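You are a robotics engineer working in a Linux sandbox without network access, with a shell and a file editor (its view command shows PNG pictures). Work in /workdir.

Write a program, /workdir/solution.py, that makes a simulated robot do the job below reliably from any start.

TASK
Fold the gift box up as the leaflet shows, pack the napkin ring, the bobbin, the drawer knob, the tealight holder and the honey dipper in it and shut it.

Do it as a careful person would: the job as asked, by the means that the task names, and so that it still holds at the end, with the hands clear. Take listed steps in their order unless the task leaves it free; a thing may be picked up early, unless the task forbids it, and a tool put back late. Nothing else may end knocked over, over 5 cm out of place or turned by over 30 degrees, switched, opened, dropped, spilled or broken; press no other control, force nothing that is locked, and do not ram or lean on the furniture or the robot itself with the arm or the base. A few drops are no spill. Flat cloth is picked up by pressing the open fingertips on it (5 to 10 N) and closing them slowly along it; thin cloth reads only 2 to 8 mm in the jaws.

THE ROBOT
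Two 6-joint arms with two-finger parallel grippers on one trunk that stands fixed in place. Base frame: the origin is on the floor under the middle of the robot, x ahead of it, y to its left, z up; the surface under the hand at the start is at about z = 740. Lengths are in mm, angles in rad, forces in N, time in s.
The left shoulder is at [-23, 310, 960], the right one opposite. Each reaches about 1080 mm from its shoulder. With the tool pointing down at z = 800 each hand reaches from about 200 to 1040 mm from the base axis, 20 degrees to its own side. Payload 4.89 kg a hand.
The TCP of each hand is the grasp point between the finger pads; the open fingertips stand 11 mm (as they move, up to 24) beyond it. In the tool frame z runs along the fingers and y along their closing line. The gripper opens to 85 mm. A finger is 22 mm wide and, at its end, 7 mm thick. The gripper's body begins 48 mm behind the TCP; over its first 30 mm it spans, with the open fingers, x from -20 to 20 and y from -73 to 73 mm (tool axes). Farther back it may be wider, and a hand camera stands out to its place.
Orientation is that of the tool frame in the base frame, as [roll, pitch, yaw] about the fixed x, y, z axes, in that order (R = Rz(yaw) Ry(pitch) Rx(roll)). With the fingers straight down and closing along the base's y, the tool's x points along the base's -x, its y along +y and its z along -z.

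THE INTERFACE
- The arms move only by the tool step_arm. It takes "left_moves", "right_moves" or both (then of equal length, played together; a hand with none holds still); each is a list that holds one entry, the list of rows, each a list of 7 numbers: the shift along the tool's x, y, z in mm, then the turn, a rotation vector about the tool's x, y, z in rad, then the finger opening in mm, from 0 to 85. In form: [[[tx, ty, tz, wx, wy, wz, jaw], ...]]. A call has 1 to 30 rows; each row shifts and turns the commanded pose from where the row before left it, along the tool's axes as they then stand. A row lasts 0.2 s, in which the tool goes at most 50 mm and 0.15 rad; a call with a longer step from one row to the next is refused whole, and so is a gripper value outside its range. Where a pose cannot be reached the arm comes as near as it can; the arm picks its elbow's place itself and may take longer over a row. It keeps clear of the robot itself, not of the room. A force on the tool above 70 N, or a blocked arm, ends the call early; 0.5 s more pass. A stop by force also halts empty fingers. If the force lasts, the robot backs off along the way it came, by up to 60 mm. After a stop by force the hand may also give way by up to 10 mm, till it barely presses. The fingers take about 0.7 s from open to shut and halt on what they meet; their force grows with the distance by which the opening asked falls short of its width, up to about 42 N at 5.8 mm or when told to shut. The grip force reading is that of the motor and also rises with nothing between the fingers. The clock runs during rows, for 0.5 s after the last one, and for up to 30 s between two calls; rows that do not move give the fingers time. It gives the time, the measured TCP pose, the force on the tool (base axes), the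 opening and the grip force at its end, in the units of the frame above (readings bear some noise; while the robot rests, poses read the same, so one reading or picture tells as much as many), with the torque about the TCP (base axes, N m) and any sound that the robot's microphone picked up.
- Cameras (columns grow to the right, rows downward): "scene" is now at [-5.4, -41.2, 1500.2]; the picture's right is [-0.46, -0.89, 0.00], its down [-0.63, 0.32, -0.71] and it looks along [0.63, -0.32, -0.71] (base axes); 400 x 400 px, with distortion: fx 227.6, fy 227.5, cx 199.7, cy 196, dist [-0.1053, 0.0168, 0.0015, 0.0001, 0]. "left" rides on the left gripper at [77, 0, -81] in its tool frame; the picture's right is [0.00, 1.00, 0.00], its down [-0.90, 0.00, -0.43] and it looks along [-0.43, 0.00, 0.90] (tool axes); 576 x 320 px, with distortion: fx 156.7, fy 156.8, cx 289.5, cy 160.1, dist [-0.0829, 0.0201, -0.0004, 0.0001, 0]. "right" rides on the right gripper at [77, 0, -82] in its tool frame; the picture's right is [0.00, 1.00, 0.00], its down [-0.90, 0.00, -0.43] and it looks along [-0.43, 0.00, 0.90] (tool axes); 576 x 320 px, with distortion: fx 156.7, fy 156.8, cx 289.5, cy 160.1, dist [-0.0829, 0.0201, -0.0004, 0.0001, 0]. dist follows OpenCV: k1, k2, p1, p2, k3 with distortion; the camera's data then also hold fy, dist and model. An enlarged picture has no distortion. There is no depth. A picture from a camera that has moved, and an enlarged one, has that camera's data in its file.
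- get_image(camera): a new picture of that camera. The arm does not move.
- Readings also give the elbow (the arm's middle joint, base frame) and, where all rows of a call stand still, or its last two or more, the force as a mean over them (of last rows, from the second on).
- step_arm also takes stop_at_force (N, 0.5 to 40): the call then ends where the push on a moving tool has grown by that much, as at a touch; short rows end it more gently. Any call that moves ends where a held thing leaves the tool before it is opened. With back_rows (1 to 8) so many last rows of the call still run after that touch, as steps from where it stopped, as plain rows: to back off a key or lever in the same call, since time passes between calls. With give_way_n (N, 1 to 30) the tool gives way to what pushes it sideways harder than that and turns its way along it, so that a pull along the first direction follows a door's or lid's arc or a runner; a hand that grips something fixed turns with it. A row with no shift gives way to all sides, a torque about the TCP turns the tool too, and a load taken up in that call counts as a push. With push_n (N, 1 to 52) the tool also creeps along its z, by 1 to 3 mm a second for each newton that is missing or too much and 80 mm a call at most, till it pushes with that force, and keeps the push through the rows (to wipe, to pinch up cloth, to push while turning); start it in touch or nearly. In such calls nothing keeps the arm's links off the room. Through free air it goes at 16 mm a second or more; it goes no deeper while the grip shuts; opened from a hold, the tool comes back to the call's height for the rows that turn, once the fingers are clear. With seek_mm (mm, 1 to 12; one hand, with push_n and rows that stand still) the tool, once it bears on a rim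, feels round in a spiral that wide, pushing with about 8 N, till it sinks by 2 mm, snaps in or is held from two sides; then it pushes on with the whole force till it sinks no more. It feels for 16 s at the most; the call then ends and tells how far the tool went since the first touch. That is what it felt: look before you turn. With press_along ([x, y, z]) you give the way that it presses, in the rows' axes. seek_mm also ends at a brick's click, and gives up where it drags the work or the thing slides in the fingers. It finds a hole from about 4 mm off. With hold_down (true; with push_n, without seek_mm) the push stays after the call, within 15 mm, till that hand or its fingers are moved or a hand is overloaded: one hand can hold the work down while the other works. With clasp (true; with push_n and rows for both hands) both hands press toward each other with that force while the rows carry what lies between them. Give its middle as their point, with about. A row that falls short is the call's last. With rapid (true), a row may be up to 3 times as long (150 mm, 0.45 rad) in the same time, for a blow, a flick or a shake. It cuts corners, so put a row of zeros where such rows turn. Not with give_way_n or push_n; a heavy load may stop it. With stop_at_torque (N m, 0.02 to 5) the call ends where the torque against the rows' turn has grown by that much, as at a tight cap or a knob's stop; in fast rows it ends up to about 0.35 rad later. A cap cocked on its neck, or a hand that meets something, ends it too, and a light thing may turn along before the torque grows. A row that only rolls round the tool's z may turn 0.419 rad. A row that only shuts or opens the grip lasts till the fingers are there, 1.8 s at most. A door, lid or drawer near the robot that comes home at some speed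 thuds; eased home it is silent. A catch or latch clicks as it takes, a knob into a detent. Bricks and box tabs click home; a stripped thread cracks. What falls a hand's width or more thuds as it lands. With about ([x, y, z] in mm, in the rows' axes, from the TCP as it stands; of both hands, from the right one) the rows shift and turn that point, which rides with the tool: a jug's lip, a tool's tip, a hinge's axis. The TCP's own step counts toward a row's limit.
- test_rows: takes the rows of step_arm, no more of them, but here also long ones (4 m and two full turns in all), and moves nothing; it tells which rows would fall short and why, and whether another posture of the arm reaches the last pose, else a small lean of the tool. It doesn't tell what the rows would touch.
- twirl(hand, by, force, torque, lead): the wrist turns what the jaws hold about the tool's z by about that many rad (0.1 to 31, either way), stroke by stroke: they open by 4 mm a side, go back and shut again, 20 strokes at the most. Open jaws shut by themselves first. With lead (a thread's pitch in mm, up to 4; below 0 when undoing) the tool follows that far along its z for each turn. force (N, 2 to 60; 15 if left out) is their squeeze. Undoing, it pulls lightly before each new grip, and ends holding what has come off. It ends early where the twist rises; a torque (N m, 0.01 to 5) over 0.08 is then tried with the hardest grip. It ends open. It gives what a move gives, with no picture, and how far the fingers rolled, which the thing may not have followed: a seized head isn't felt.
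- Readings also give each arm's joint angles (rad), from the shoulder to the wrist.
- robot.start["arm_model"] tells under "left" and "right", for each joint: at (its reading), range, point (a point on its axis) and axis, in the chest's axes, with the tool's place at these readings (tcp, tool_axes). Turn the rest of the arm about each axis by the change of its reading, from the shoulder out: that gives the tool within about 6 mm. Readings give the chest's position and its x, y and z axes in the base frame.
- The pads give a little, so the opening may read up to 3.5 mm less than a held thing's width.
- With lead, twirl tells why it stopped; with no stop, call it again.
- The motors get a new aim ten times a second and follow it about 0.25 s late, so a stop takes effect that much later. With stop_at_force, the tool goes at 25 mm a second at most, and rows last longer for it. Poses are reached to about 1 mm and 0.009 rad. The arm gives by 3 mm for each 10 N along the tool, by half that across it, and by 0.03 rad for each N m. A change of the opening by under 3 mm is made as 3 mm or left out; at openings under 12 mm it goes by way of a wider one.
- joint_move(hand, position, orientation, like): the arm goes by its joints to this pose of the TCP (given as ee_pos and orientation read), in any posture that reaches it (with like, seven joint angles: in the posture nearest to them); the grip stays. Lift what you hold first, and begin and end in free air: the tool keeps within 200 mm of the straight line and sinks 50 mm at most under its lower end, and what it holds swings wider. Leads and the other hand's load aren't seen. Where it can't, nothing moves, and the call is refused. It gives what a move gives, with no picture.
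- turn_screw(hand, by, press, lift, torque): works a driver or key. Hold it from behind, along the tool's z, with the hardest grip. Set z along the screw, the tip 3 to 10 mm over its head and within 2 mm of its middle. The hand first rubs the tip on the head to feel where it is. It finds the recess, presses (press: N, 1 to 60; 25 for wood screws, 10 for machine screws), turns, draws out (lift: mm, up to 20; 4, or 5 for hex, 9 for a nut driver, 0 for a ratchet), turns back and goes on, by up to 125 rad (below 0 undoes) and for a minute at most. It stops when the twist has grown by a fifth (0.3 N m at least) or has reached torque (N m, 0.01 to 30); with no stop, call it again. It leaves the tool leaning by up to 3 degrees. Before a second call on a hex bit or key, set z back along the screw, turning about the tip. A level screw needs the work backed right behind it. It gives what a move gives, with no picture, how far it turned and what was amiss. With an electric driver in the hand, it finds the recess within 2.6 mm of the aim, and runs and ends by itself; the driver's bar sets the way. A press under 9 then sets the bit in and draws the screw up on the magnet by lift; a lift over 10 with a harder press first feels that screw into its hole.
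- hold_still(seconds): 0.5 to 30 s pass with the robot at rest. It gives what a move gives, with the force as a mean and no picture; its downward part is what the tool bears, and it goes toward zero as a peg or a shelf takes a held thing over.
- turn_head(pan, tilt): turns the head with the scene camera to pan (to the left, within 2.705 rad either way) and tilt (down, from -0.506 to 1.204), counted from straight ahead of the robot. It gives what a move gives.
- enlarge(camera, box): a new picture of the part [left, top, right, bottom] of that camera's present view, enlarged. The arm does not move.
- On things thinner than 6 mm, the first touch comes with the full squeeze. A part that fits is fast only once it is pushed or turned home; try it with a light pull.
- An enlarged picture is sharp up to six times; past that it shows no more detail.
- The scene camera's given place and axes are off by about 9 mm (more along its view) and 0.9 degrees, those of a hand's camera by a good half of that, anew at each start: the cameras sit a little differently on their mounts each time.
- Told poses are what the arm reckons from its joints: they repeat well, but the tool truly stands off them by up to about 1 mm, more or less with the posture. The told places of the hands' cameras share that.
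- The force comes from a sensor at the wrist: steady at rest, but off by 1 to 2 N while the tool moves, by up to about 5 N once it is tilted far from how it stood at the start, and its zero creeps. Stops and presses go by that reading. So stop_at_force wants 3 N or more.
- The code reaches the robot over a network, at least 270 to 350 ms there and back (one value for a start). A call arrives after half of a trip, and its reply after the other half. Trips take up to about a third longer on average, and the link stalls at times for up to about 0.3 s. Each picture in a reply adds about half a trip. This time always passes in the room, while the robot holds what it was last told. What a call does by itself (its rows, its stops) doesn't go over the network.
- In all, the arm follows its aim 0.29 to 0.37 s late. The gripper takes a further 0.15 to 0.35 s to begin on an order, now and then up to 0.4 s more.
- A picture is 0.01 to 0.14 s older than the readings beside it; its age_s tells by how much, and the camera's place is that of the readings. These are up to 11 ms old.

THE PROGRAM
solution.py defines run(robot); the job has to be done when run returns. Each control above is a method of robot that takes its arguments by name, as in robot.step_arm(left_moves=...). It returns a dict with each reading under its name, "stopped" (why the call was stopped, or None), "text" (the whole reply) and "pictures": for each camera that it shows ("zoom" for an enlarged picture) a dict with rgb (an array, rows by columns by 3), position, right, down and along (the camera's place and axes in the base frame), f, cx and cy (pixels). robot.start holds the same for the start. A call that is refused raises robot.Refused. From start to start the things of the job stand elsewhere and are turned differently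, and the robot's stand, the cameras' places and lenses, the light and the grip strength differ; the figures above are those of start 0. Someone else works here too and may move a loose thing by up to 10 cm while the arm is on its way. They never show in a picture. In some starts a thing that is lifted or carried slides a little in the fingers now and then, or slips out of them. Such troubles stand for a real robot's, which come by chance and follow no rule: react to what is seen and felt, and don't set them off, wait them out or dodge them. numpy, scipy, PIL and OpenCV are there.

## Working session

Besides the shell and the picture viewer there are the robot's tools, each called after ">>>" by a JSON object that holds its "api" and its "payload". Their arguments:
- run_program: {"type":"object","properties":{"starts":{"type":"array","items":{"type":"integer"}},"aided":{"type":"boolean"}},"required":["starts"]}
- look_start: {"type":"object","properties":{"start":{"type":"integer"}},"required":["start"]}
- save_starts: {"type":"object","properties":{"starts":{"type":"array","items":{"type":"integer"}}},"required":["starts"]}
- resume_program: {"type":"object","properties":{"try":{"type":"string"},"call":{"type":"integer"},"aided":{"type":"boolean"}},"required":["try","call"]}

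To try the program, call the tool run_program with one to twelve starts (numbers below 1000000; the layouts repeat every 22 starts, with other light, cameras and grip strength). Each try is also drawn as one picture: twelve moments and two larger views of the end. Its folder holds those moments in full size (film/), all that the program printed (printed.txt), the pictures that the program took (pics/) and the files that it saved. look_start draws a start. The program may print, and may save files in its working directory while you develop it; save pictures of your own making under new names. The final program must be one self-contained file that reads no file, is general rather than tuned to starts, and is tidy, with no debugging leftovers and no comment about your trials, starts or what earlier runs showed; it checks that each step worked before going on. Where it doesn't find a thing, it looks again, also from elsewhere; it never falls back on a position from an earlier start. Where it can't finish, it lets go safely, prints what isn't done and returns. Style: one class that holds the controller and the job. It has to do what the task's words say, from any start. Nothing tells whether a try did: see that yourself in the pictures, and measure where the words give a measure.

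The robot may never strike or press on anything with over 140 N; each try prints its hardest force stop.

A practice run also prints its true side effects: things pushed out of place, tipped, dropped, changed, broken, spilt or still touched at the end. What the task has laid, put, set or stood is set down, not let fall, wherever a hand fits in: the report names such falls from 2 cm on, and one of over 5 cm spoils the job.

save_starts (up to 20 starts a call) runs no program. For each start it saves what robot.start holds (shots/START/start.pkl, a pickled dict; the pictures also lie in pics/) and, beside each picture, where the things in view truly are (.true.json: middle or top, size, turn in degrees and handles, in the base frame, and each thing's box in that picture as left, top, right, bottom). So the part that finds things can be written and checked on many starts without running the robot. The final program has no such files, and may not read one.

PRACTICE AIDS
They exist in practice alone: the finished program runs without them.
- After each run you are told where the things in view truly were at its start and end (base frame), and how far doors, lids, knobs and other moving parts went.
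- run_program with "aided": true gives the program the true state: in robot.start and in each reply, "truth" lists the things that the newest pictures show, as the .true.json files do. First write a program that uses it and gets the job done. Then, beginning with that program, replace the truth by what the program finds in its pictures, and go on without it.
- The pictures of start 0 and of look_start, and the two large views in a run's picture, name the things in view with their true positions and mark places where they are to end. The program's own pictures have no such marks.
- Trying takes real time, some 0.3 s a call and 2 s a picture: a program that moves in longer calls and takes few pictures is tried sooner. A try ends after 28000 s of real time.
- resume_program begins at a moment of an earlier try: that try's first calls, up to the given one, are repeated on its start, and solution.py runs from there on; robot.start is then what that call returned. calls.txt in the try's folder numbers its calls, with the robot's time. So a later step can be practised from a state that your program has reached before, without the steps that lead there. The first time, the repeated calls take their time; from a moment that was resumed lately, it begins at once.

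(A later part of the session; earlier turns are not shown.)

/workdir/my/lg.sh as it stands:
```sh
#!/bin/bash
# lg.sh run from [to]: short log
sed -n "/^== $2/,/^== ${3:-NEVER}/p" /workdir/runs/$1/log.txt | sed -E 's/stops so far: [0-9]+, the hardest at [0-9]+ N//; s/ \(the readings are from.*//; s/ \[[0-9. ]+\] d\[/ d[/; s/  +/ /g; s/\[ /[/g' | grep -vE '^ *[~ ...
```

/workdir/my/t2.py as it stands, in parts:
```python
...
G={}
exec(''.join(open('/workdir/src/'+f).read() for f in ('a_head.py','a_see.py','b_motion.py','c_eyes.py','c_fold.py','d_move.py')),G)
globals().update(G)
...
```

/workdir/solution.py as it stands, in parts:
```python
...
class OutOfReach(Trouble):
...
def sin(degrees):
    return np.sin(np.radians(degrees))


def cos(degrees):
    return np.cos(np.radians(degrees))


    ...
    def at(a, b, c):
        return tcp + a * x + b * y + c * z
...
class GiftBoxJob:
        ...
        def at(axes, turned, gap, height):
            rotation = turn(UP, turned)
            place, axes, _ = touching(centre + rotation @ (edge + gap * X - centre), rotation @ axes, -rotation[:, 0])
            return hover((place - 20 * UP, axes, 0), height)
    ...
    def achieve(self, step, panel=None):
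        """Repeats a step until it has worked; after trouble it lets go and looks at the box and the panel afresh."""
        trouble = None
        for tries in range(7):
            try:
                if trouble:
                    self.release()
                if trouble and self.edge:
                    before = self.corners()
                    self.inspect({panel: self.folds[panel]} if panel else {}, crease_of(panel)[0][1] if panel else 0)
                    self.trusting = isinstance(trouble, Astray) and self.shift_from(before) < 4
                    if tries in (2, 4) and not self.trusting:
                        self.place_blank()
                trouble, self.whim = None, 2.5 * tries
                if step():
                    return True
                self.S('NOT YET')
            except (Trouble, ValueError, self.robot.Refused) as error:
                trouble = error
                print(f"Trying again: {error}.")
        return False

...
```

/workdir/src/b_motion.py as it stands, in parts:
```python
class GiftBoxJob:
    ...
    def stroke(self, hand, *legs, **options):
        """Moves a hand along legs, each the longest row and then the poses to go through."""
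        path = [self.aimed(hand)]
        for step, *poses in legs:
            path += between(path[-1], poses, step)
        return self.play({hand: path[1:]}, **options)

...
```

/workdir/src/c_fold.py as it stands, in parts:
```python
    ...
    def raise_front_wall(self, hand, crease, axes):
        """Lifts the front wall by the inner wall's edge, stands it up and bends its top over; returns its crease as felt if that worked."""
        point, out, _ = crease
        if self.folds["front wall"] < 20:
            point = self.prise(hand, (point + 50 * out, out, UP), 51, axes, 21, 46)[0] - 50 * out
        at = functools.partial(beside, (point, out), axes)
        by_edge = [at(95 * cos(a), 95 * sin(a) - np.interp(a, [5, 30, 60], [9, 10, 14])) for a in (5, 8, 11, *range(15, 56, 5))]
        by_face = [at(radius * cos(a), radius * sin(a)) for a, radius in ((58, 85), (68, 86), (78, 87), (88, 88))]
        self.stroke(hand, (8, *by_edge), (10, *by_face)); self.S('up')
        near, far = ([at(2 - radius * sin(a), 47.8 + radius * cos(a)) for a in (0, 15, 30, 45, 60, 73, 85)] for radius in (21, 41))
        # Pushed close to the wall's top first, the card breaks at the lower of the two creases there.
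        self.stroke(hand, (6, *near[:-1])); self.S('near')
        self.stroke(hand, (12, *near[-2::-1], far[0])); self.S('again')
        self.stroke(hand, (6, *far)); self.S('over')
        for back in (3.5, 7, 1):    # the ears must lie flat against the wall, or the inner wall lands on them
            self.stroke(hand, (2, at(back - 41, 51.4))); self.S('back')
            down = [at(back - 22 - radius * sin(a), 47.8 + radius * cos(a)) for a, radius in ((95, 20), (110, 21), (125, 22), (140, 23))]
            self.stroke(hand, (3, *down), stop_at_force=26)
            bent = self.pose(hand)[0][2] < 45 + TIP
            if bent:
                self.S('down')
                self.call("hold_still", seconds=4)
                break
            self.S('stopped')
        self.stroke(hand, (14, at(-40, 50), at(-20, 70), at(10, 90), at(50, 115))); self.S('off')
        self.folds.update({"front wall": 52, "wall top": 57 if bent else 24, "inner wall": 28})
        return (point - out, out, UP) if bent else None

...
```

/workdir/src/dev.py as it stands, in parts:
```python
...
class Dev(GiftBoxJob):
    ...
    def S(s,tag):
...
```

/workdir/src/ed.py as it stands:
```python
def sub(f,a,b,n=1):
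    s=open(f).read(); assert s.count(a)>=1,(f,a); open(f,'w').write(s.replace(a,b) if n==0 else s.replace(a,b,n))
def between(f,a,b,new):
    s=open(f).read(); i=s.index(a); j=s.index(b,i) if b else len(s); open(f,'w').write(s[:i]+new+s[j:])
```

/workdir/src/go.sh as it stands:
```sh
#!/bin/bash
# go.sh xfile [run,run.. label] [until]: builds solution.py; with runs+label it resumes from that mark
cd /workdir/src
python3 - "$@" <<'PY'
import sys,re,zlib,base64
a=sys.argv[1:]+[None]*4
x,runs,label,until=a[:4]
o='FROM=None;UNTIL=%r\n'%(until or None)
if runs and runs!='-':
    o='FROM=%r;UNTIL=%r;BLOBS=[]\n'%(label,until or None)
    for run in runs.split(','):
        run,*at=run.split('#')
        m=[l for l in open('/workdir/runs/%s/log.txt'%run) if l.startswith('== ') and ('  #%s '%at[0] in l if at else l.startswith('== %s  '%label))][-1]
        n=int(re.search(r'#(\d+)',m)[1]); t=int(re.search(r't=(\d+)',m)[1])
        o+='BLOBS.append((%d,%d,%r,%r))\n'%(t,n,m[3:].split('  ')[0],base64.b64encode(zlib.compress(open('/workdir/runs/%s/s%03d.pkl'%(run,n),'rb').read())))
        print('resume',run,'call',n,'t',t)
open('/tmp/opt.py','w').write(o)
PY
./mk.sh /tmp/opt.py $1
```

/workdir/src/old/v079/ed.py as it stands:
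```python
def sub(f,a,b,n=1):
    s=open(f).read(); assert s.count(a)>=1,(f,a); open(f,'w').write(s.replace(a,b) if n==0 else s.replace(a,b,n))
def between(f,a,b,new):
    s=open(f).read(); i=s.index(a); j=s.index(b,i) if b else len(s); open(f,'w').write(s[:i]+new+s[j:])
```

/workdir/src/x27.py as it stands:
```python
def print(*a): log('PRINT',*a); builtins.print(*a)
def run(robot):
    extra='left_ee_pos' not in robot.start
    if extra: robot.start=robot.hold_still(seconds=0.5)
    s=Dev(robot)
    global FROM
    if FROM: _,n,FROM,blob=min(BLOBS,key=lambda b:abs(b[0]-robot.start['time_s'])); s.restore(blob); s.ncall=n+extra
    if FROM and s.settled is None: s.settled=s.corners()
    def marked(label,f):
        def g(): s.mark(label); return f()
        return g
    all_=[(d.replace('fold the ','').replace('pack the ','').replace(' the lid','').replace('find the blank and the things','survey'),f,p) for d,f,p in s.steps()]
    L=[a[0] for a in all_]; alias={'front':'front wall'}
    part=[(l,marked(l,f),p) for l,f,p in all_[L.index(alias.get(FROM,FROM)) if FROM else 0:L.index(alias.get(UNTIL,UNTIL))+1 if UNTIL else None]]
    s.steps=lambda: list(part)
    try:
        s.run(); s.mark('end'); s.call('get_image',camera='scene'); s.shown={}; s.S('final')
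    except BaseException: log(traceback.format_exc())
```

>>> {"api": "resume_program", "payload": {"try": "079_start35", "call": 154, "aided": true}}

```text
start 35: the program ran to its end; ended at 502 s after 34 calls; force stops 0; side effects: none; picture: runs/081_start35/film.png
truly, at the start (base frame, mm): gift box middle [781.0, 449.0, 741.0], turned 50.0 degrees; napkin ring middle [1017.0, 197.0, 751.0], turned 178.0 degrees; gift box inside top [779.0, 450.0, 743.0], turned 50.0 degrees; bobbin middle [850.0, 183.0, 752.0], turned -176.0 degrees; drawer knob middle [933.0, 96.0, 752.0], turned -35.0 degrees; tealight holder middle [929.0, 225.0, 751.0], turned 41.0 degrees; honey dipper middle [732.0, 158.0, 751.0], turned -172.0 degrees; gift box lid middle [592.0, 607.0, 741.0], turned to 0.0 degrees (shut 90.0, open 0.0); gift box left lid wing middle [518.0, 524.0, 741.0], turned to 0.0 degrees (shut 90.0, open 0.0); gift box back wall middle [684.0, 530.0, 741.0], turned to -0.0 degrees (shut 90.0, open 0.0); gift box left back ear middle [607.0, 437.0, 741.0], turned to 0.0 degrees (shut 90.0, open 0.0); gift box right lid wing middle [660.0, 694.0, 741.0], turned to 0.0 degrees (shut 90.0, open 0.0); gift box lid flap middle [503.0, 681.0, 741.0], turned to 0.0 degrees (shut 90.0, open 0.0); gift box right back ear middle [762.0, 622.0, 741.0], turned to 0.0 degrees (shut 90.0, open 0.0); gift box left side middle [703.0, 356.0, 741.0], turned to 0.0 degrees (shut 90.0, open 0.0); gift box right side middle [858.0, 542.0, 741.0], turned to 0.0 degrees (shut 90.0, open 0.0)
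truly, at the end (base frame, mm): gift box middle [612.0, 263.0, 742.0], turned 43.0 degrees; napkin ring middle [1017.0, 197.0, 751.0], turned 178.0 degrees; gift box inside top [611.0, 264.0, 743.0], turned 43.0 degrees; bobbin middle [870.0, 167.0, 752.0], turned -176.0 degrees; drawer knob middle [933.0, 96.0, 752.0], turned -35.0 degrees; tealight holder middle [929.0, 225.0, 751.0], turned 41.0 degrees; honey dipper middle [813.0, 58.0, 751.0], turned -172.0 degrees; gift box lid flap middle [366.0, 529.0, 742.0], turned to 0.0 degrees (shut 90.0, open 0.0); gift box lid middle [445.0, 444.0, 741.0], turned to -0.0 degrees (shut 90.0, open 0.0); gift box right lid wing middle [524.0, 521.0, 742.0], turned to 0.0 degrees (shut 90.0, open 0.0); gift box left lid wing middle [361.0, 371.0, 742.0], turned to 0.0 degrees (shut 90.0, open 0.0); gift box right back ear middle [594.0, 385.0, 765.0], turned to 81.6 degrees (shut 90.0, open 0.0)
truly, parts that move: gift box lid turns from 90 (shut) to 0 (open) degrees: 0 at the start, 0 to 0 on the way, -0 at the end; gift box left lid wing turns from 90 (shut) to 0 (open) degrees: 0 at the start, 0 to 0 on the way, 0 at the end; gift box back wall turns from 90 (shut) to 0 (open) degrees: -0 at the start, -0 to -0 on the way, 0 at the end; gift box left back ear turns from 90 (shut) to 0 (open) degrees: 0 at the start, 0 to 86.9 on the way, 86.9 at the end; gift box right lid wing turns from 90 (shut) to 0 (open) degrees: 0 at the start, 0 to 0 on the way, 0 at the end; gift box lid flap turns from 90 (shut) to 0 (open) degrees: 0 at the start, 0 to 0 on the way, 0 at the end; gift box right back ear turns from 90 (shut) to 0 (open) degrees: 0 at the start, 0 to 81.6 on the way, 81.6 at the end; gift box left side turns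 from 90 (shut) to 0 (open) degrees: 0 at the start, 0 to 90 on the way, 90 at the end
The box is folded, packed and shut.
```

```bash
cd /workdir/my; X='TRAVELOFF|ADRIFT|^held|^floor|^plan|fit ' ./lg.sh 081_start35 "front wall"
```

```text
== front wall #154 t=404 cpu=0
push #163 425.8 hold42 R [-0.6 -211. 24.3] F [0 -24 2] j0 d[1.5 1.5] -0.3 
t45 #164 428.0 hold41 R [-0.3 -196.6 59.6] F [-4 -16 10] j0 d[1.5 2. ] -0.2 WT=14 IW=32
rest #165 430.0 hold42 R [-0.7 -217.1 26.4] F [0 0 1] j0 d[1.6 1.9] -0.2 WT=2 IW=12
up #166 435.8 hold41 R [-0.3 -114.7 113.3] F [0 -2 0] j0 d[1.9 1.8] -0.3 RS=82 FW=76 WT=9 IW=22 LFE=87 RFE=87
near #167 438.6 hold41 R [-0.6 -93.1 84.4] F [-3 -2 11] j0 d[2. 1.7] -0.4 FW=92 WT=38 IW=29 LFE=101 RFE=102
again #168 441.2 hold41 R [-1. -113.3 114. ] F [0 -1 -1] j0 d[2.1 1.6] -0.4 FW=74 WT=20 IW=15 LFE=86 RFE=86
over #169 444.9 hold41 R [-0.6 -72.2 78.7] F [1 0 5] j0 d[2. 1.6] -0.4 RS=84 FW=89 WT=59 IW=32 LFE=95 RFE=94
back #170 446.1 hold41 R [-0.4 -73.6 78.3] F [1 0 5] j0 d[2. 1.6] -0.4 FW=87 WT=61 LFE=93 RFE=93
down #171 448.6 hold40 R [0. -74.8 62.9] F [-2 7 14] j0 d[2.1 1.7] -0.4 RS=90 WT=98 IW=49 LFE=90 RFE=90 tab [33.1 8.5]
off #173 456.9 hold41 R [-0.4 -161.9 140.5] F [0 0 0] j0 d[2.2 1. ] -0.4 LS=90 FW=49 WT=56 IW=29 LFE=87
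on #174 463.8 hold41 R [-0.5 -93. 74.9] F [0 -3 3] j56 d[2.5 1. ] -0.4 FW=89 LFE=90
rolled #175 467.7 hold41 R [-0.5 -85.4 47.6] F [0 -1 6] j31 d[2.5 1. ] -0.4 FW=90 WT=96 IW=49 tab [34.4 8.2]
nipped #177 474.1 hold40 R [-0.4 -93.4 49.5] F [-2 -5 9] j14 d[2.6 0.9] -0.5 WT=69 IW=111 tab [6.3 2.9]
rock -4 #178 476.6 hold41 R [-0.2 -96.1 50.1] F [2 -2 5] j10 d[2.6 0.8] -0.5 WT=60 IW=119 tab [6.3 3.9]
 ! 479.1 heard: click, click
rock -19 #179 479.1 hold41 R [-0.3 -93. 48.9] F [0 -3 5] j16 d[2.6 0.9] -0.5 WT=80 IW=100 tab [6.2 1.7]
open #180 482.3 hold41 R [-0. -96.1 45.2] F [0 0 1] j30 d[2.6 0.9] -0.5 WT=77 tab [7.5 2.2]
pressed #181 487.5 hold42 R [-0.5 -95.1 74.6] F [-7 0 23] j0 d[2.6 0.9] -0.5 WT=88 IW=92 tab [7.4 1. ]
off #182 489.3 hold44 R [-0.5 -95.6 112.8] F [0 0 0] j0 d[2.6 0.9] -0.5 tab [7.4 1. ]
PRINT The box is folded, packed and shut.
== end #187 t=502 cpu=3
final #188 501.8 d[0. 0.3] -0.1 LBE=87 RBE=82 LS=90 RS=90 FW=89 WT=88 IW=92 LFE=90 RFE=90 tab [7.4 1. ]
```

```bash
cd /workdir/src; python3 - <<'E'
from ed import *
sub('c_fold.py','51, axes, 21, 46)[0]','51, axes, 21, 56)[0]')
E
./go.sh x27.py '079_start35#154,079_start25#143,079_start36#147' x "front wall"
```

```text
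resume 079_start35 call 154 t 403
resume 079_start25 call 143 t 381
resume 079_start36 call 147 t 390
```

>>> {"api": "resume_program", "payload": {"try": "079_start35", "call": 154, "aided": true}}

```text
start 35: the program ran to its end; ended at 871 s after 169 calls; force stops 0; side effects: none; picture: runs/082_start35/film.png
truly, at the start (base frame, mm): gift box middle [781.0, 449.0, 741.0], turned 50.0 degrees; napkin ring middle [1017.0, 197.0, 751.0], turned 178.0 degrees; gift box inside top [779.0, 450.0, 743.0], turned 50.0 degrees; bobbin middle [850.0, 183.0, 752.0], turned -176.0 degrees; drawer knob middle [933.0, 96.0, 752.0], turned -35.0 degrees; tealight holder middle [929.0, 225.0, 751.0], turned 41.0 degrees; honey dipper middle [732.0, 158.0, 751.0], turned -172.0 degrees; gift box lid middle [592.0, 607.0, 741.0], turned to 0.0 degrees (shut 90.0, open 0.0); gift box left lid wing middle [518.0, 524.0, 741.0], turned to 0.0 degrees (shut 90.0, open 0.0); gift box back wall middle [684.0, 530.0, 741.0], turned to -0.0 degrees (shut 90.0, open 0.0); gift box left back ear middle [607.0, 437.0, 741.0], turned to 0.0 degrees (shut 90.0, open 0.0); gift box right lid wing middle [660.0, 694.0, 741.0], turned to 0.0 degrees (shut 90.0, open 0.0); gift box lid flap middle [503.0, 681.0, 741.0], turned to 0.0 degrees (shut 90.0, open 0.0); gift box right back ear middle [762.0, 622.0, 741.0], turned to 0.0 degrees (shut 90.0, open 0.0); gift box left side middle [703.0, 356.0, 741.0], turned to 0.0 degrees (shut 90.0, open 0.0); gift box right side middle [858.0, 542.0, 741.0], turned to 0.0 degrees (shut 90.0, open 0.0)
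truly, at the end (base frame, mm): gift box middle [622.0, 269.0, 742.0], turned 41.0 degrees; napkin ring middle [1017.0, 197.0, 751.0], turned 178.0 degrees; gift box inside top [621.0, 270.0, 743.0], turned 41.0 degrees; bobbin middle [870.0, 167.0, 752.0], turned -176.0 degrees; drawer knob middle [933.0, 96.0, 752.0], turned -35.0 degrees; tealight holder middle [929.0, 225.0, 751.0], turned 41.0 degrees; honey dipper middle [813.0, 58.0, 751.0], turned -172.0 degrees; gift box lid flap middle [383.0, 542.0, 742.0], turned to 0.0 degrees (shut 90.0, open 0.0); gift box lid middle [460.0, 454.0, 741.0], turned to -0.0 degrees (shut 90.0, open 0.0); gift box right lid wing middle [541.0, 530.0, 742.0], turned to 0.0 degrees (shut 90.0, open 0.0); gift box left lid wing middle [374.0, 384.0, 742.0], turned to 0.0 degrees (shut 90.0, open 0.0)
truly, parts that move: gift box lid turns from 90 (shut) to 0 (open) degrees: 0 at the start, 0 to 0 on the way, -0 at the end; gift box left lid wing turns from 90 (shut) to 0 (open) degrees: 0 at the start, 0 to 0 on the way, 0 at the end; gift box back wall turns from 90 (shut) to 0 (open) degrees: -0 at the start, -0 to 0.1 on the way, 0 at the end; gift box left back ear turns from 90 (shut) to 0 (open) degrees: 0 at the start, 0 to 86.9 on the way, 86.8 at the end; gift box right lid wing turns from 90 (shut) to 0 (open) degrees: 0 at the start, 0 to 0 on the way, 0 at the end; gift box lid flap turns from 90 (shut) to 0 (open) degrees: 0 at the start, 0 to 0 on the way, 0 at the end; gift box right back ear turns from 90 (shut) to 0 (open) degrees: 0 at the start, 0 to 81.6 on the way, 81.5 at the end; gift box left side turns from 90 (shut) to 0 (open) degrees: 0 at the start, 0 to 88.1 on the way, 88.1 at the end
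Not done: front wall
```

```bash
cd /workdir/my; X='TRAVELOFF|ADRIFT|^held|^floor|^plan|fit ' ./lg.sh 082_start35 "front wall" | head -40
```

```text
== front wall #154 t=404 cpu=0
push #163 425.8 hold42 R [-0.2 -210.7 24.5] F [0 -22 2] j0 d[1.3 1.4] -0.4 
t45 #164 428.0 hold41 R [-0.1 -189.6 64.9] F [-2 -13 12] j0 d[1.4 2.1] -0.3 WT=12 IW=47
rest #165 430.2 hold42 R [-0.2 -216.6 26.3] F [0 0 0] j0 d[1.5 2. ] -0.2 WT=2 IW=21
up #166 436.0 hold41 R [-0.1 -115. 112.9] F [-2 -2 1] j0 d[1.6 1.8] -0.2 RS=82 FW=67 WT=11 IW=38 LFE=85 RFE=85
near #167 438.8 hold41 R [0.6 -94.1 84.8] F [-1 -2 11] j0 d[1.7 1.7] -0.4 FW=91 WT=26 IW=45 LFE=93 RFE=93
again #168 441.4 hold41 R [0.1 -113.8 113.6] F [0 -1 0] j0 d[2. 1.5] -0.4 FW=73 WT=12 IW=25 LFE=86 RFE=86
over #169 445.0 hold41 R [0.2 -72.7 80.5] F [-2 -1 9] j0 d[2. 1.7] -0.4 FW=91 WT=28 IW=62 LFE=93 RFE=93
back #170 446.2 hold41 R [0.2 -73. 80.5] F [-2 1 9] j0 d[2. 1.5] -0.4 
stopped #171 449.1 hold43 R [0.4 -76. 76.3] F [-2 0 7] j0 d[2. 1.6] -0.4 FW=87 WT=32 IW=80 LFE=89 RFE=89
back #172 450.3 hold43 R [0.1 -77. 77.1] F [-1 0 7] j0 d[2. 1.8] -0.5 
stopped #173 453.0 hold43 R [0.8 -76.3 74.6] F [-2 0 6] j0 d[2. 1.7] -0.5 RS=84 IW=88
back #174 454.6 hold43 R [0.6 -72.1 75.2] F [0 -1 5] j0 d[2.2 1.9] -0.6 IW=82
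down #175 457.1 hold42 R [1.2 -72. 64.4] F [-2 7 22] j0 d[2.2 1.9] -0.6 FW=89 WT=37 IW=104 tab [34.7 18. ]
off #177 465.4 hold44 R [-0.3 -162.6 136.4] F [0 0 0] j0 d[2.1 1.6] -0.5 RS=87 FW=51 WT=23 IW=64 LFE=85
on #178 472.4 hold44 R [0.6 -93.1 71.8] F [0 -3 2] j55 d[2.2 1.7] -0.5 FW=88 LFE=89
rolled #179 476.2 hold43 R [0.1 -85.8 43.9] F [0 -1 4] j31 d[2.2 1.8] -0.6 FW=90 WT=38 IW=113 tab [28. 11.8]
nipped #181 481.9 hold43 R [0.2 -93.6 44.8] F [-1 -7 6] j15 d[2.6 1.4] -0.6 WT=56 IW=123 tab [6.4 4.3]
rock -4 #182 484.3 hold43 R [0.7 -95.8 45.4] F [-2 -1 3] j10 d[2.6 1.4] -0.6 WT=58 IW=121 tab [6.3 4.1]
rock -19 #183 486.1 hold43 R [0.5 -93.2 45.6] F [1 -3 5] j16 d[2.6 1.4] -0.6 WT=60 IW=120 tab [6.3 3.9]
rock -4 #184 487.9 hold44 R [0.6 -95.6 46.9] F [-1 -2 9] j10 d[2.6 1.4] -0.6 WT=58 IW=121 tab [6.3 4.1]
rock -19 #185 489.7 hold44 R [0.7 -93.1 47.1] F [0 -3 8] j16 d[2.6 1.4] -0.6 WT=60 IW=120 tab [6.2 3.9]
rock -4 #186 491.7 hold43 R [0.3 -95.6 47.6] F [-1 -2 16] j10 d[2.6 1.4] -0.6 tab [6.3 4. ]
rock -19 #187 493.3 hold42 R [0.6 -93.3 46.1] F [-5 -1 15] j16 d[2.6 1.4] -0.6 tab [6.3 3.9]
rock -4 #188 494.9 hold42 R [0.8 -95.7 46.3] F [-2 -2 12] j10 d[2.6 1.4] -0.6 tab [6.3 4. ]
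rock -19 #189 496.5 hold42 R [0.5 -93.6 45.3] F [-1 -2 13] j16 d[2.6 1.4] -0.6 tab [6.2 3.8]
NOT YET #193 510.1 L [44.3 -1.1 216.9] F [-1 0 0] j85 d[0.6 0.3] 0.0 
== front wall #193 t=510 cpu=3
on #199 528.8 hold43 R [-0.2 -95.4 76.2] F [0 -3 2] j56 d[0.8 0.3] -0.0 FW=87 LFE=89 RFE=89
rolled #200 532.6 hold43 R [-0.4 -87.5 47.5] F [-1 -1 3] j30 d[1. 0.4] -0.2 FW=89 WT=47 IW=103 tab [29.1 12. ]
nipped #202 538.6 hold43 R [-0.4 -94.5 48.5] F [-2 -3 6] j14 d[1.4 0.3] -0.4 WT=58 IW=122 tab [6.3 4.1]
rock -4 #203 541.1 hold43 R [-0.2 -96.9 49.4] F [1 2 3] j10 d[1.4 0.2] -0.4 tab [6.2 4. ]
rock -19 #204 542.9 hold43 R [-0. -94.2 49.9] F [-1 2 2] j15 d[1.6 0.1] -0.4 WT=60 IW=120 tab [6.2 3.9]
rock -4 #205 544.7 hold42 R [0.1 -96.8 51.1] F [0 2 4] j10 d[1.7 0. ] -0.4 tab [6.3 4. ]
rock -19 #206 546.5 hold42 R [0.2 -93.8 51.4] F [-1 3 6] j14 d[1.7 0. ] -0.4 tab [6.3 3.9]
rock -4 #207 548.5 hold41 R [0. -97.1 51.6] F [-4 3 13] j10 d[1.7 0. ] -0.4 tab [6.3 4. ]
rock -19 #208 550.0 hold41 R [0.1 -94. 51.2] F [-2 4 14] j15 d[1.8 -0.1] -0.3 tab [6.3 3.8]
rock -4 #209 551.6 hold41 R [0.2 -97.3 50.8] F [-3 3 13] j10 d[1.8 -0.1] -0.3 tab [6.4 4. ]
rock -19 #210 553.2 hold42 R [0.1 -94. 50.2] F [-1 5 13] j15 d[1.8 -0.1] -0.3 tab [6.3 3.9]
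NOT YET #214 567.6 L [45.6 -0.1 218. ] F [-1 0 0] j85 d[0.3 0.5] -0.0 
```

```bash
cd /workdir/src; cp c_fold.py /tmp/c_fold_keep.py; python3 - <<'E'
from ed import *
sub('c_fold.py','51, axes, 21, 56)[0]','51, axes, 21, 39)[0]')
sub('c_fold.py','''        self.stroke(hand, (8, *by_edge), (10, *by_face)); self.S('up')''','''        for p in by_edge+by_face: self.stroke(hand, (8, p)); self.S('e')
        raise KeyboardInterrupt''')
E
./go.sh x27.py '079_start35#154,079_start25#143,079_start36#147' x "front wall"; cp /tmp/c_fold_keep.py c_fold.py
```

```text
resume 079_start35 call 154 t 403
resume 079_start25 call 143 t 381
resume 079_start36 call 147 t 390
```

>>> {"api": "resume_program", "payload": {"try": "079_start35", "call": 154, "aided": true}}

```text
start 35: the program ran to its end; ended at 451 s after 27 calls; force stops 0; side effects: gift box is still touched; gift box inner is still touched; picture: runs/083_start35/film.png
truly, at the start (base frame, mm): gift box middle [781.0, 449.0, 741.0], turned 50.0 degrees; napkin ring middle [1017.0, 197.0, 751.0], turned 178.0 degrees; gift box inside top [779.0, 450.0, 743.0], turned 50.0 degrees; bobbin middle [850.0, 183.0, 752.0], turned -176.0 degrees; drawer knob middle [933.0, 96.0, 752.0], turned -35.0 degrees; tealight holder middle [929.0, 225.0, 751.0], turned 41.0 degrees; honey dipper middle [732.0, 158.0, 751.0], turned -172.0 degrees; gift box lid middle [592.0, 607.0, 741.0], turned to 0.0 degrees (shut 90.0, open 0.0); gift box left lid wing middle [518.0, 524.0, 741.0], turned to 0.0 degrees (shut 90.0, open 0.0); gift box back wall middle [684.0, 530.0, 741.0], turned to -0.0 degrees (shut 90.0, open 0.0); gift box left back ear middle [607.0, 437.0, 741.0], turned to 0.0 degrees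 (shut 90.0, open 0.0); gift box right lid wing middle [660.0, 694.0, 741.0], turned to 0.0 degrees (shut 90.0, open 0.0); gift box lid flap middle [503.0, 681.0, 741.0], turned to 0.0 degrees (shut 90.0, open 0.0); gift box right back ear middle [762.0, 622.0, 741.0], turned to 0.0 degrees (shut 90.0, open 0.0); gift box left side middle [703.0, 356.0, 741.0], turned to 0.0 degrees (shut 90.0, open 0.0); gift box right side middle [858.0, 542.0, 741.0], turned to 0.0 degrees (shut 90.0, open 0.0)
truly, at the end (base frame, mm): gift box middle [611.0, 264.0, 741.0], turned 43.0 degrees; napkin ring middle [1017.0, 197.0, 751.0], turned 178.0 degrees; gift box inside top [610.0, 265.0, 743.0], turned 43.0 degrees; bobbin middle [870.0, 167.0, 752.0], turned -176.0 degrees; drawer knob middle [933.0, 96.0, 752.0], turned -35.0 degrees; tealight holder middle [929.0, 225.0, 751.0], turned 41.0 degrees; honey dipper middle [813.0, 58.0, 751.0], turned -172.0 degrees; gift box inner wall middle [687.0, 182.0, 813.0], turned to 24.6 degrees (shut 90.0, open 0.0); gift box back wall middle [526.0, 356.0, 742.0], turned to 0.0 degrees (shut 90.0, open 0.0); gift box wall top middle [694.0, 174.0, 789.0], turned to 24.9 degrees (shut 90.0, open 0.0); gift box right back ear middle [595.0, 388.0, 769.0], turned to 81.6 degrees (shut 90.0, open 0.0); gift box left back ear middle [490.0, 287.0, 769.0], turned to 86.9 degrees (shut 90.0, open 0.0); gift box front wall middle [687.0, 182.0, 763.0], turned to 65.2 degrees (shut 90.0, open 0.0); gift box left front ear middle [628.0, 141.0, 770.0], turned to 84.3 degrees (shut 90.0, open 0.0); gift box right front ear middle [732.0, 238.0, 769.0], turned to 84.6 degrees (shut 90.0, open 0.0); gift box right side middle [684.0, 331.0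, 765.0], turned to 82.2 degrees (shut 90.0, open 0.0)
truly, parts that move: gift box lid turns from 90 (shut) to 0 (open) degrees: 0 at the start, 0 to 0 on the way, 0 at the end; gift box left lid wing turns from 90 (shut) to 0 (open) degrees: 0 at the start, 0 to 0 on the way, 0 at the end; gift box back wall turns from 90 (shut) to 0 (open) degrees: -0 at the start, -0 to -0 on the way, 0 at the end; gift box left back ear turns from 90 (shut) to 0 (open) degrees: 0 at the start, 0 to 86.9 on the way, 86.9 at the end; gift box right lid wing turns from 90 (shut) to 0 (open) degrees: 0 at the start, 0 to 0 on the way, 0 at the end; gift box lid flap turns from 90 (shut) to 0 (open) degrees: 0 at the start, 0 to 0 on the way, 0 at the end; gift box right back ear turns from 90 (shut) to 0 (open) degrees: 0 at the start, 0 to 81.6 on the way, 81.6 at the end; gift box left side turns from 90 (shut) to 0 (open) degrees: 0 at the start, 0 to 87.4 on the way, 87.4 at the end
```

```bash
cd /workdir/my; X='TRAVELOFF|ADRIFT|^held|^floor|^plan|fit ' ./lg.sh 083_start35 "front wall" | head -22
```

```text
== front wall #154 t=404 cpu=0
push #163 425.8 hold42 R [-0.2 -210.8 24.4] F [0 -22 2] j0 d[1.4 1.6] -0.4 
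t45 #164 428.1 hold42 R [0. -200.5 54.6] F [-1 -19 8] j0 d[1.5 2. ] -0.2 WT=15 IW=24
rest #165 430.1 hold42 R [-0.3 -216.8 26.2] F [0 0 1] j0 d[1.5 2. ] -0.2 WT=-0 IW=7
e #166 431.5 hold42 R [-0.4 -210.5 25.2] F [-1 -9 0] j0 d[1.6 1.9] -0.2 
e #167 432.6 hold41 R [-0.3 -209.7 29.6] F [0 -8 1] j0 d[1.6 1.9] -0.2 WT=2 IW=10
e #168 433.8 hold42 R [-0.6 -208.7 34.4] F [-2 -9 0] j0 d[1.8 2. ] -0.3 IW=12
e #169 435.0 hold42 R [-0.3 -206.9 41.5] F [-2 -8 1] j0 d[1.9 2. ] -0.3 FW=3 WT=6 IW=14
e #170 436.5 hold41 R [-0.2 -204.4 48.8] F [-1 -8 2] j0 d[1.8 2. ] -0.3 FW=5 WT=9 IW=17
e #171 437.9 hold41 R [-0.1 -201.2 56.4] F [-2 -8 2] j0 d[1.9 2. ] -0.3 FW=8 WT=11 IW=19
e #172 439.2 hold41 R [-0.4 -196.5 63.9] F [0 -7 1] j0 d[1.9 2.1] -0.4 RS=89 FW=11 WT=13 IW=21
e #173 440.4 hold42 R [-0.1 -192.2 70.1] F [-1 -6 1] j0 d[2.1 1.9] -0.4 FW=14 IW=23
e #174 441.6 hold41 R [-0.1 -187. 75.5] F [-2 -6 1] j0 d[2.2 1.9] -0.4 WT=18 IW=25
e #175 442.8 hold41 R [0.1 -180.6 81. ] F [0 -5 0] j0 d[2.3 2.1] -0.4 RS=87 FW=18 WT=22 IW=26
e #176 444.0 hold41 R [-0.1 -174.2 86.1] F [0 -5 1] j0 d[2.4 1.9] -0.5 FW=21 WT=25
e #177 445.3 hold41 R [0.1 -167.5 90.2] F [0 -4 1] j0 d[2.4 2. ] -0.5 FW=24 WT=27 IW=29 RFE=75
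e #178 446.7 hold41 R [-0. -158. 97.7] F [0 -4 0] j0 d[2.5 2. ] -0.5 RS=84 FW=32 LFE=75
e #179 448.1 hold41 R [-0. -144. 105.2] F [0 -3 1] j0 d[2.4 1.9] -0.5 RS=82 FW=43 IW=27 LFE=78 RFE=78
e #180 449.5 hold41 R [-0.3 -130.4 110.3] F [1 -3 1] j0 d[2.4 1.8] -0.5 FW=53 LFE=81 RFE=82
e #181 450.9 hold41 R [-0.5 -115. 113.1] F [0 -3 2] j0 d[2.4 2. ] -0.6 FW=65 WT=25 IW=25 LFE=84 RFE=84
Traceback (most recent call last):
 File "solution.py", line 1903, in run
```

```bash
cd /workdir/src; python3 - <<'E'
from ed import *
between('c_fold.py','''        by_edge = [''','''        for back in (3.5, 7, 1):''','''        by_edge = [at(95 * cos(a), 95 * sin(a) - np.interp(a, [5, 30, 55], [9, 6, 5])) for a in (5, 8, 11, *range(15, 56, 5))]
        by_face = [at(radius * cos(a), radius * sin(a)) for a, radius in ((62, 90), (70, 90), (79, 89), (88, 88))]
        self.stroke(hand, (8, *by_edge)); self.S('edge')
        self.stroke(hand, (10, *by_face)); self.S('up')
        for p in ((4,59),(-1,58),(-6,57),(-11,56.5),(-16,56),(-22,55)):
            self.stroke(hand, (6, at(*p))); self.S('near')
        self.stroke(hand, (12, at(-10, 64), at(2, 72), at(2, 89))); self.S('again')
        self.stroke(hand, (6, *[at(2 - 41 * sin(a), 47.8 + 41 * cos(a)) for a in (15, 30, 45, 60, 73, 85)])); self.S('over')
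''')
E
./go.sh x27.py '079_start35#154,079_start25#143,079_start36#147' x "front wall"; sed -i 's/for tries in range(7)/for tries in range(1)/' ../solution.py
```

```text
resume 079_start35 call 154 t 403
resume 079_start25 call 143 t 381
resume 079_start36 call 147 t 390
```

>>> {"api": "resume_program", "payload": {"try": "079_start35", "call": 154, "aided": true}}

```text
start 35: the program ran to its end; ended at 521 s after 45 calls; force stops 0; side effects: none; picture: runs/084_start35/film.png
truly, at the start (base frame, mm): gift box middle [781.0, 449.0, 741.0], turned 50.0 degrees; napkin ring middle [1017.0, 197.0, 751.0], turned 178.0 degrees; gift box inside top [779.0, 450.0, 743.0], turned 50.0 degrees; bobbin middle [850.0, 183.0, 752.0], turned -176.0 degrees; drawer knob middle [933.0, 96.0, 752.0], turned -35.0 degrees; tealight holder middle [929.0, 225.0, 751.0], turned 41.0 degrees; honey dipper middle [732.0, 158.0, 751.0], turned -172.0 degrees; gift box lid middle [592.0, 607.0, 741.0], turned to 0.0 degrees (shut 90.0, open 0.0); gift box left lid wing middle [518.0, 524.0, 741.0], turned to 0.0 degrees (shut 90.0, open 0.0); gift box back wall middle [684.0, 530.0, 741.0], turned to -0.0 degrees (shut 90.0, open 0.0); gift box left back ear middle [607.0, 437.0, 741.0], turned to 0.0 degrees (shut 90.0, open 0.0); gift box right lid wing middle [660.0, 694.0, 741.0], turned to 0.0 degrees (shut 90.0, open 0.0); gift box lid flap middle [503.0, 681.0, 741.0], turned to 0.0 degrees (shut 90.0, open 0.0); gift box right back ear middle [762.0, 622.0, 741.0], turned to 0.0 degrees (shut 90.0, open 0.0); gift box left side middle [703.0, 356.0, 741.0], turned to 0.0 degrees (shut 90.0, open 0.0); gift box right side middle [858.0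, 542.0, 741.0], turned to 0.0 degrees (shut 90.0, open 0.0)
truly, at the end (base frame, mm): gift box middle [613.0, 263.0, 741.0], turned 43.0 degrees; napkin ring middle [1017.0, 197.0, 751.0], turned 178.0 degrees; gift box inside top [612.0, 264.0, 743.0], turned 43.0 degrees; bobbin middle [870.0, 167.0, 752.0], turned -176.0 degrees; drawer knob middle [933.0, 96.0, 752.0], turned -35.0 degrees; tealight holder middle [929.0, 225.0, 751.0], turned 41.0 degrees; honey dipper middle [813.0, 58.0, 751.0], turned -172.0 degrees; gift box lid flap middle [366.0, 528.0, 742.0], turned to 0.0 degrees (shut 90.0, open 0.0); gift box lid middle [445.0, 443.0, 742.0], turned to -0.2 degrees (shut 90.0, open 0.0); gift box right lid wing middle [524.0, 521.0, 742.0], turned to 0.0 degrees (shut 90.0, open 0.0); gift box left lid wing middle [362.0, 370.0, 742.0], turned to 0.0 degrees (shut 90.0, open 0.0); gift box right back ear middle [594.0, 385.0, 765.0], turned to 81.5 degrees (shut 90.0, open 0.0)
truly, parts that move: gift box lid turns from 90 (shut) to 0 (open) degrees: 0 at the start, -0.2 to 0 on the way, -0.2 at the end; gift box left lid wing turns from 90 (shut) to 0 (open) degrees: 0 at the start, 0 to 0 on the way, 0 at the end; gift box back wall turns from 90 (shut) to 0 (open) degrees: -0 at the start, -0 to 6.5 on the way, 0.2 at the end; gift box left back ear turns from 90 (shut) to 0 (open) degrees: 0 at the start, 0 to 86.9 on the way, 86.8 at the end; gift box right lid wing turns from 90 (shut) to 0 (open) degrees: 0 at the start, 0 to 0 on the way, 0 at the end; gift box lid flap turns from 90 (shut) to 0 (open) degrees: 0 at the start, 0 to 0 on the way, 0 at the end; gift box right back ear turns from 90 (shut) to 0 (open) degrees: 0 at the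 start, 0 to 81.6 on the way, 81.5 at the end; gift box left side turns from 90 (shut) to 0 (open) degrees: 0 at the start, 0 to 90.3 on the way, 90.3 at the end
Not done: front wall
```

```bash
cd /workdir/my; X='TRAVELOFF|ADRIFT|^held|^floor|^plan|fit ' ./lg.sh 084_start35 "front wall" | head -32
```

```text
== front wall #154 t=404 cpu=0
push #163 425.8 hold42 R [-0.6 -211. 24.3] F [0 -24 2] j0 d[1.5 1.5] -0.3 
t45 #164 428.0 hold41 R [-0.3 -189.4 64.9] F [-3 -12 11] j0 d[1.5 2. ] -0.2 WT=12 IW=46
rest #165 430.2 hold42 R [-0.1 -216.9 26.4] F [0 0 0] j0 d[1.6 1.9] -0.2 WT=2 IW=21
edge #166 435.4 hold42 R [-0.5 -166.5 98.6] F [0 -2 -1] j0 d[1.8 1.6] -0.3 RS=84 FW=30 WT=11 IW=39 LFE=75 RFE=76
up #167 438.0 hold41 R [-0.5 -115. 114.8] F [0 -3 2] j0 d[2. 1.6] -0.4 RS=82 FW=61 WT=13 IW=44 LFE=83 RFE=84
near #168 440.0 hold41 R [-0.1 -115.9 87.3] F [1 -2 5] j0 d[2. 1.6] -0.4 FW=55 WT=16 IW=79 LFE=82 RFE=82
near #169 441.2 hold41 R [-0.3 -112. 85.9] F [1 -2 4] j0 d[2. 1.6] -0.4 FW=58 IW=82
near #170 442.5 hold41 R [-0.1 -107.5 84.6] F [0 -3 4] j0 d[2.1 1.6] -0.4 FW=62 IW=85 LFE=83 RFE=84
near #171 443.7 hold41 R [-0.2 -102.4 83.9] F [1 -3 4] j0 d[2. 1.7] -0.4 FW=66
near #172 444.9 hold41 R [-0.4 -96.8 83.3] F [1 -2 3] j0 d[2.1 1.5] -0.4 FW=72 LFE=86 RFE=86
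near #173 446.3 hold41 R [-0.3 -90.1 82. ] F [1 -2 3] j0 d[2.1 1.6] -0.3 FW=78 WT=13
again #174 448.5 hold41 R [-0.8 -113.8 114.5] F [0 0 0] j0 d[2. 1.5] -0.5 FW=39 WT=4 IW=48 LFE=76 RFE=77
over #175 451.8 hold41 R [-0.4 -72.9 77.1] F [0 0 0] j0 d[1.9 1.2] -0.4 
back #176 453.0 hold41 R [-0.6 -74.4 76.7] F [-1 0 0] j0 d[1.9 1.2] -0.4 
down #177 455.6 hold41 R [-0.3 -78.8 55.7] F [0 0 0] j0 d[2.1 1. ] -0.4 
off #179 463.8 hold40 R [-0.4 -161.8 140.6] F [-1 0 0] j0 d[2.2 0.8] -0.5 LS=82
on #180 470.9 hold41 R [-0.4 -93.3 75.7] F [-1 -3 4] j55 d[2.4 0.8] -0.6 FW=89 LFE=89 RFE=89
rolled #181 474.8 hold39 R [-0.3 -83.1 50.8] F [-5 4 11] j45 d[2.5 0.9] -0.6 RS=86 FW=85 WT=9 IW=115
nipped #183 480.6 hold40 R [-0.2 -85.2 43.1] F [2 14 0] j42 d[2.4 0.3] -0.4 RS=88 FW=88 IW=127 tab [34.1 22.4]
rock -4 #184 483.2 hold44 R [-1.3 -90.1 40.6] F [2 12 -6] j25 d[2. -0.6] -0.9 tilt3 BW=3 FW=90 WT=16 IW=138 tab [23.3 11.7]
rock -19 #185 485.0 hold42 R [-0.7 -91.5 48.9] F [-4 0 2] j21 d[2.4 0.9] -0.9 tilt6 BW=6 RS=90 WT=41 IW=128 tab [13.3 6.3]
rock -4 #186 487.5 hold41 R [-0.7 -96.7 45. ] F [-2 -2 0] j9 d[2.8 0.1] -0.8 tilt4 BW=4 WT=57 IW=123 tab [6.2 4.2]
rock -19 #187 490.0 hold44 R [-0.1 -93.9 50.2] F [-1 -6 2] j15 d[3.2 1.5] -0.8 tilt6 BW=6 WT=59 IW=120 tab [6.3 4. ]
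rock -4 #188 492.6 hold40 R [0.4 -97. 41.3] F [1 -3 0] j9 d[3. 0.2] -0.5 tilt3 BW=3 tab [6.3 4. ]
rock -19 #189 494.8 hold43 R [0.6 -94. 47.1] F [-4 -6 5] j15 d[3. 1.4] -0.6 tilt6 BW=6 tab [6.3 3.9]
rock -4 #190 497.1 hold40 R [0.3 -96.7 41.3] F [4 -2 0] j9 d[2.9 0.6] -0.5 tilt3 BW=3 tab [6.3 4. ]
rock -19 #191 499.3 hold43 R [0.5 -94. 46.8] F [-4 -6 4] j16 d[3.3 1.9] -0.9 tilt5 BW=6 tab [6.3 3.9]
NOT YET #195 512.9 L [44.6 0.5 217.6] F [0 0 1] j85 d[0.4 0.5] -0.3 LS=90
PRINT Not done: front wall
== end #198 t=520 cpu=3
final #199 520.1 d[0.8 0.5] 0.1 LBE=87 RBE=82 LS=90 RS=90 FW=52 WT=26 IW=78 LFE=88 RFE=88
```

```bash
cd /workdir/src; python3 - <<'E'
from ed import *
between('c_fold.py','''        for p in ((4,59)''','''        self.stroke(hand, (6, *[at(2 - 41''','''        # Pushed close to the wall's top first, the card breaks at the lower of the two creases there.
        self.stroke(hand, (6, at(0, 80), at(-4, 69))); self.S('near0')
        self.stroke(hand, (6, at(-9, 66), at(-14, 63))); self.S('near1')
        self.stroke(hand, (6, at(-19, 59.5), at(-24, 55.5))); self.S('near2')
        self.stroke(hand, (12, at(-10, 66), at(2, 74), at(2, 89))); self.S('again')
''')
sub('c_fold.py','51, axes, 21, 56)[0]','51, axes, 21, 41)[0]')
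E
./go.sh x27.py '079_start35#154,079_start25#143,079_start36#147' x "front wall"; sed -i 's/for tries in range(7)/for tries in range(1)/' ../solution.py
```

```text
resume 079_start35 call 154 t 403
resume 079_start25 call 143 t 381
resume 079_start36 call 147 t 390
```

>>> {"api": "resume_program", "payload": {"try": "079_start35", "call": 154, "aided": true}}

```text
start 35: the program ran to its end; ended at 507 s after 38 calls; force stops 0; side effects: none; picture: runs/085_start35/film.png
truly, at the start (base frame, mm): gift box middle [781.0, 449.0, 741.0], turned 50.0 degrees; napkin ring middle [1017.0, 197.0, 751.0], turned 178.0 degrees; gift box inside top [779.0, 450.0, 743.0], turned 50.0 degrees; bobbin middle [850.0, 183.0, 752.0], turned -176.0 degrees; drawer knob middle [933.0, 96.0, 752.0], turned -35.0 degrees; tealight holder middle [929.0, 225.0, 751.0], turned 41.0 degrees; honey dipper middle [732.0, 158.0, 751.0], turned -172.0 degrees; gift box lid middle [592.0, 607.0, 741.0], turned to 0.0 degrees (shut 90.0, open 0.0); gift box left lid wing middle [518.0, 524.0, 741.0], turned to 0.0 degrees (shut 90.0, open 0.0); gift box back wall middle [684.0, 530.0, 741.0], turned to -0.0 degrees (shut 90.0, open 0.0); gift box left back ear middle [607.0, 437.0, 741.0], turned to 0.0 degrees (shut 90.0, open 0.0); gift box right lid wing middle [660.0, 694.0, 741.0], turned to 0.0 degrees (shut 90.0, open 0.0); gift box lid flap middle [503.0, 681.0, 741.0], turned to 0.0 degrees (shut 90.0, open 0.0); gift box right back ear middle [762.0, 622.0, 741.0], turned to 0.0 degrees (shut 90.0, open 0.0); gift box left side middle [703.0, 356.0, 741.0], turned to 0.0 degrees (shut 90.0, open 0.0); gift box right side middle [858.0, 542.0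, 741.0], turned to 0.0 degrees (shut 90.0, open 0.0)
truly, at the end (base frame, mm): gift box middle [612.0, 263.0, 742.0], turned 43.0 degrees; napkin ring middle [1017.0, 197.0, 751.0], turned 178.0 degrees; gift box inside top [611.0, 264.0, 743.0], turned 43.0 degrees; bobbin middle [870.0, 167.0, 752.0], turned -176.0 degrees; drawer knob middle [933.0, 96.0, 752.0], turned -35.0 degrees; tealight holder middle [929.0, 225.0, 751.0], turned 41.0 degrees; honey dipper middle [813.0, 58.0, 751.0], turned -172.0 degrees; gift box lid flap middle [366.0, 528.0, 742.0], turned to 0.0 degrees (shut 90.0, open 0.0); gift box lid middle [445.0, 443.0, 741.0], turned to -0.0 degrees (shut 90.0, open 0.0); gift box right lid wing middle [524.0, 521.0, 742.0], turned to 0.0 degrees (shut 90.0, open 0.0); gift box left lid wing middle [361.0, 370.0, 742.0], turned to 0.0 degrees (shut 90.0, open 0.0); gift box right back ear middle [594.0, 385.0, 765.0], turned to 81.6 degrees (shut 90.0, open 0.0)
truly, parts that move: gift box lid turns from 90 (shut) to 0 (open) degrees: 0 at the start, 0 to 0 on the way, -0 at the end; gift box left lid wing turns from 90 (shut) to 0 (open) degrees: 0 at the start, 0 to 0 on the way, 0 at the end; gift box back wall turns from 90 (shut) to 0 (open) degrees: -0 at the start, -0 to -0 on the way, 0 at the end; gift box left back ear turns from 90 (shut) to 0 (open) degrees: 0 at the start, 0 to 86.9 on the way, 86.9 at the end; gift box right lid wing turns from 90 (shut) to 0 (open) degrees: 0 at the start, 0 to 0 on the way, 0 at the end; gift box lid flap turns from 90 (shut) to 0 (open) degrees: 0 at the start, 0 to 0 on the way, 0 at the end; gift box right back ear turns from 90 (shut) to 0 (open) degrees: 0 at the start, 0 to 81.6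 on the way, 81.6 at the end; gift box left side turns from 90 (shut) to 0 (open) degrees: 0 at the start, 0 to 90.2 on the way, 90 at the end
The box is folded, packed and shut.
```

```bash
cd /workdir/my; X='TRAVELOFF|ADRIFT|^held|^floor|^plan|fit ' ./lg.sh 085_start35 "front wall" | head -22
```

```text
== front wall #154 t=404 cpu=0
push #163 425.6 hold42 R [-0.8 -211.9 24. ] F [2 -22 2] j0 d[1.3 0.8] -0.2 
t45 #164 427.8 hold42 R [-0.5 -200.3 56.2] F [-3 -18 9] j0 d[1. 1.] -0.1 WT=15 IW=26
rest #165 429.9 hold42 R [-0.5 -217.5 26.5] F [0 0 0] j0 d[1. 1.1] -0.2 WT=2 IW=9
edge #166 435.1 hold42 R [-0.1 -167. 98.5] F [0 -2 -1] j0 d[1.5 0.9] -0.2 RS=82 FW=41 WT=11 IW=20 LFE=77 RFE=78
up #167 437.9 hold42 R [-0.3 -115.9 113.8] F [-1 -3 1] j0 d[1.7 0.9] -0.4 FW=75 LFE=87 RFE=87
near0 #168 439.6 hold41 R [-0.9 -108.6 94.8] F [0 -2 3] j0 d[1.7 0.9] -0.4 FW=88 WT=7 IW=14 LFE=89 RFE=89
near1 #169 441.0 hold41 R [-0.2 -101. 91.9] F [-2 -6 6] j0 d[1.8 1. ] -0.4 FW=92 WT=13 IW=18 LFE=105 RFE=106
near2 #170 442.8 hold41 R [-0.2 -90.8 84.1] F [-2 -7 6] j0 d[1.7 1. ] -0.4 WT=44 IW=22 LFE=113 RFE=118
again #171 445.0 hold41 R [-1. -114.5 114.2] F [0 -1 0] j0 d[1.7 1. ] -0.4 FW=74 WT=22 IW=11 LFE=86 RFE=86
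over #172 448.4 hold42 R [-0.1 -73.1 78.8] F [1 1 5] j0 d[1.7 1. ] -0.4 RS=85 FW=90 WT=63 IW=24 LFE=97 RFE=97
back #173 449.6 hold42 R [-0. -73.6 78.4] F [0 1 5] j0 d[1.7 0.8] -0.3 
down #174 452.2 hold40 R [0.3 -76.1 63.7] F [-1 6 15] j0 d[1.9 0.7] -0.4 RS=90 FW=88 WT=98 IW=49 LFE=90 RFE=90 tab [33.3 8.6]
off #176 460.4 hold41 R [-1. -162.4 140.5] F [0 0 0] j0 d[2.1 0.7] -0.5 LS=90 FW=50 WT=56 IW=30 LFE=87
on #177 467.4 hold41 R [-0.2 -93.9 75. ] F [0 -3 2] j55 d[2.1 0.5] -0.5 FW=89 LFE=90
rolled #178 471.1 hold41 R [0.1 -85.5 47. ] F [0 0 4] j32 d[2.2 0.5] -0.6 FW=90 WT=97 IW=48 tab [34.9 8.5]
nipped #180 477.3 hold41 R [-0.1 -94.3 48.9] F [-1 -5 7] j14 d[2.2 0.5] -0.6 WT=69 IW=111 tab [6.2 2.9]
rock -4 #181 479.8 hold40 R [0.1 -96.5 49.5] F [-3 -2 5] j10 d[2.3 0.5] -0.5 WT=60 IW=119 tab [6.3 3.9]
 ! 482.2 heard: click, click
rock -19 #182 482.2 hold40 R [0.3 -93.6 48.4] F [-2 -3 5] j16 d[2.2 0.5] -0.6 WT=80 IW=100 tab [6.2 1.7]
 ! 484.6 right hand out of reach, approached as far as the arm can: row 1 (row 1: the arm can't take that pose from this posture; short by 0.0 mm and 0.052 rad)
open #184 486.6 hold41 R [-0.7 -96.4 43.9] F [0 0 0] j30 d[2.3 0.6] -0.5 WT=77 tab [7.5 2.2]
```

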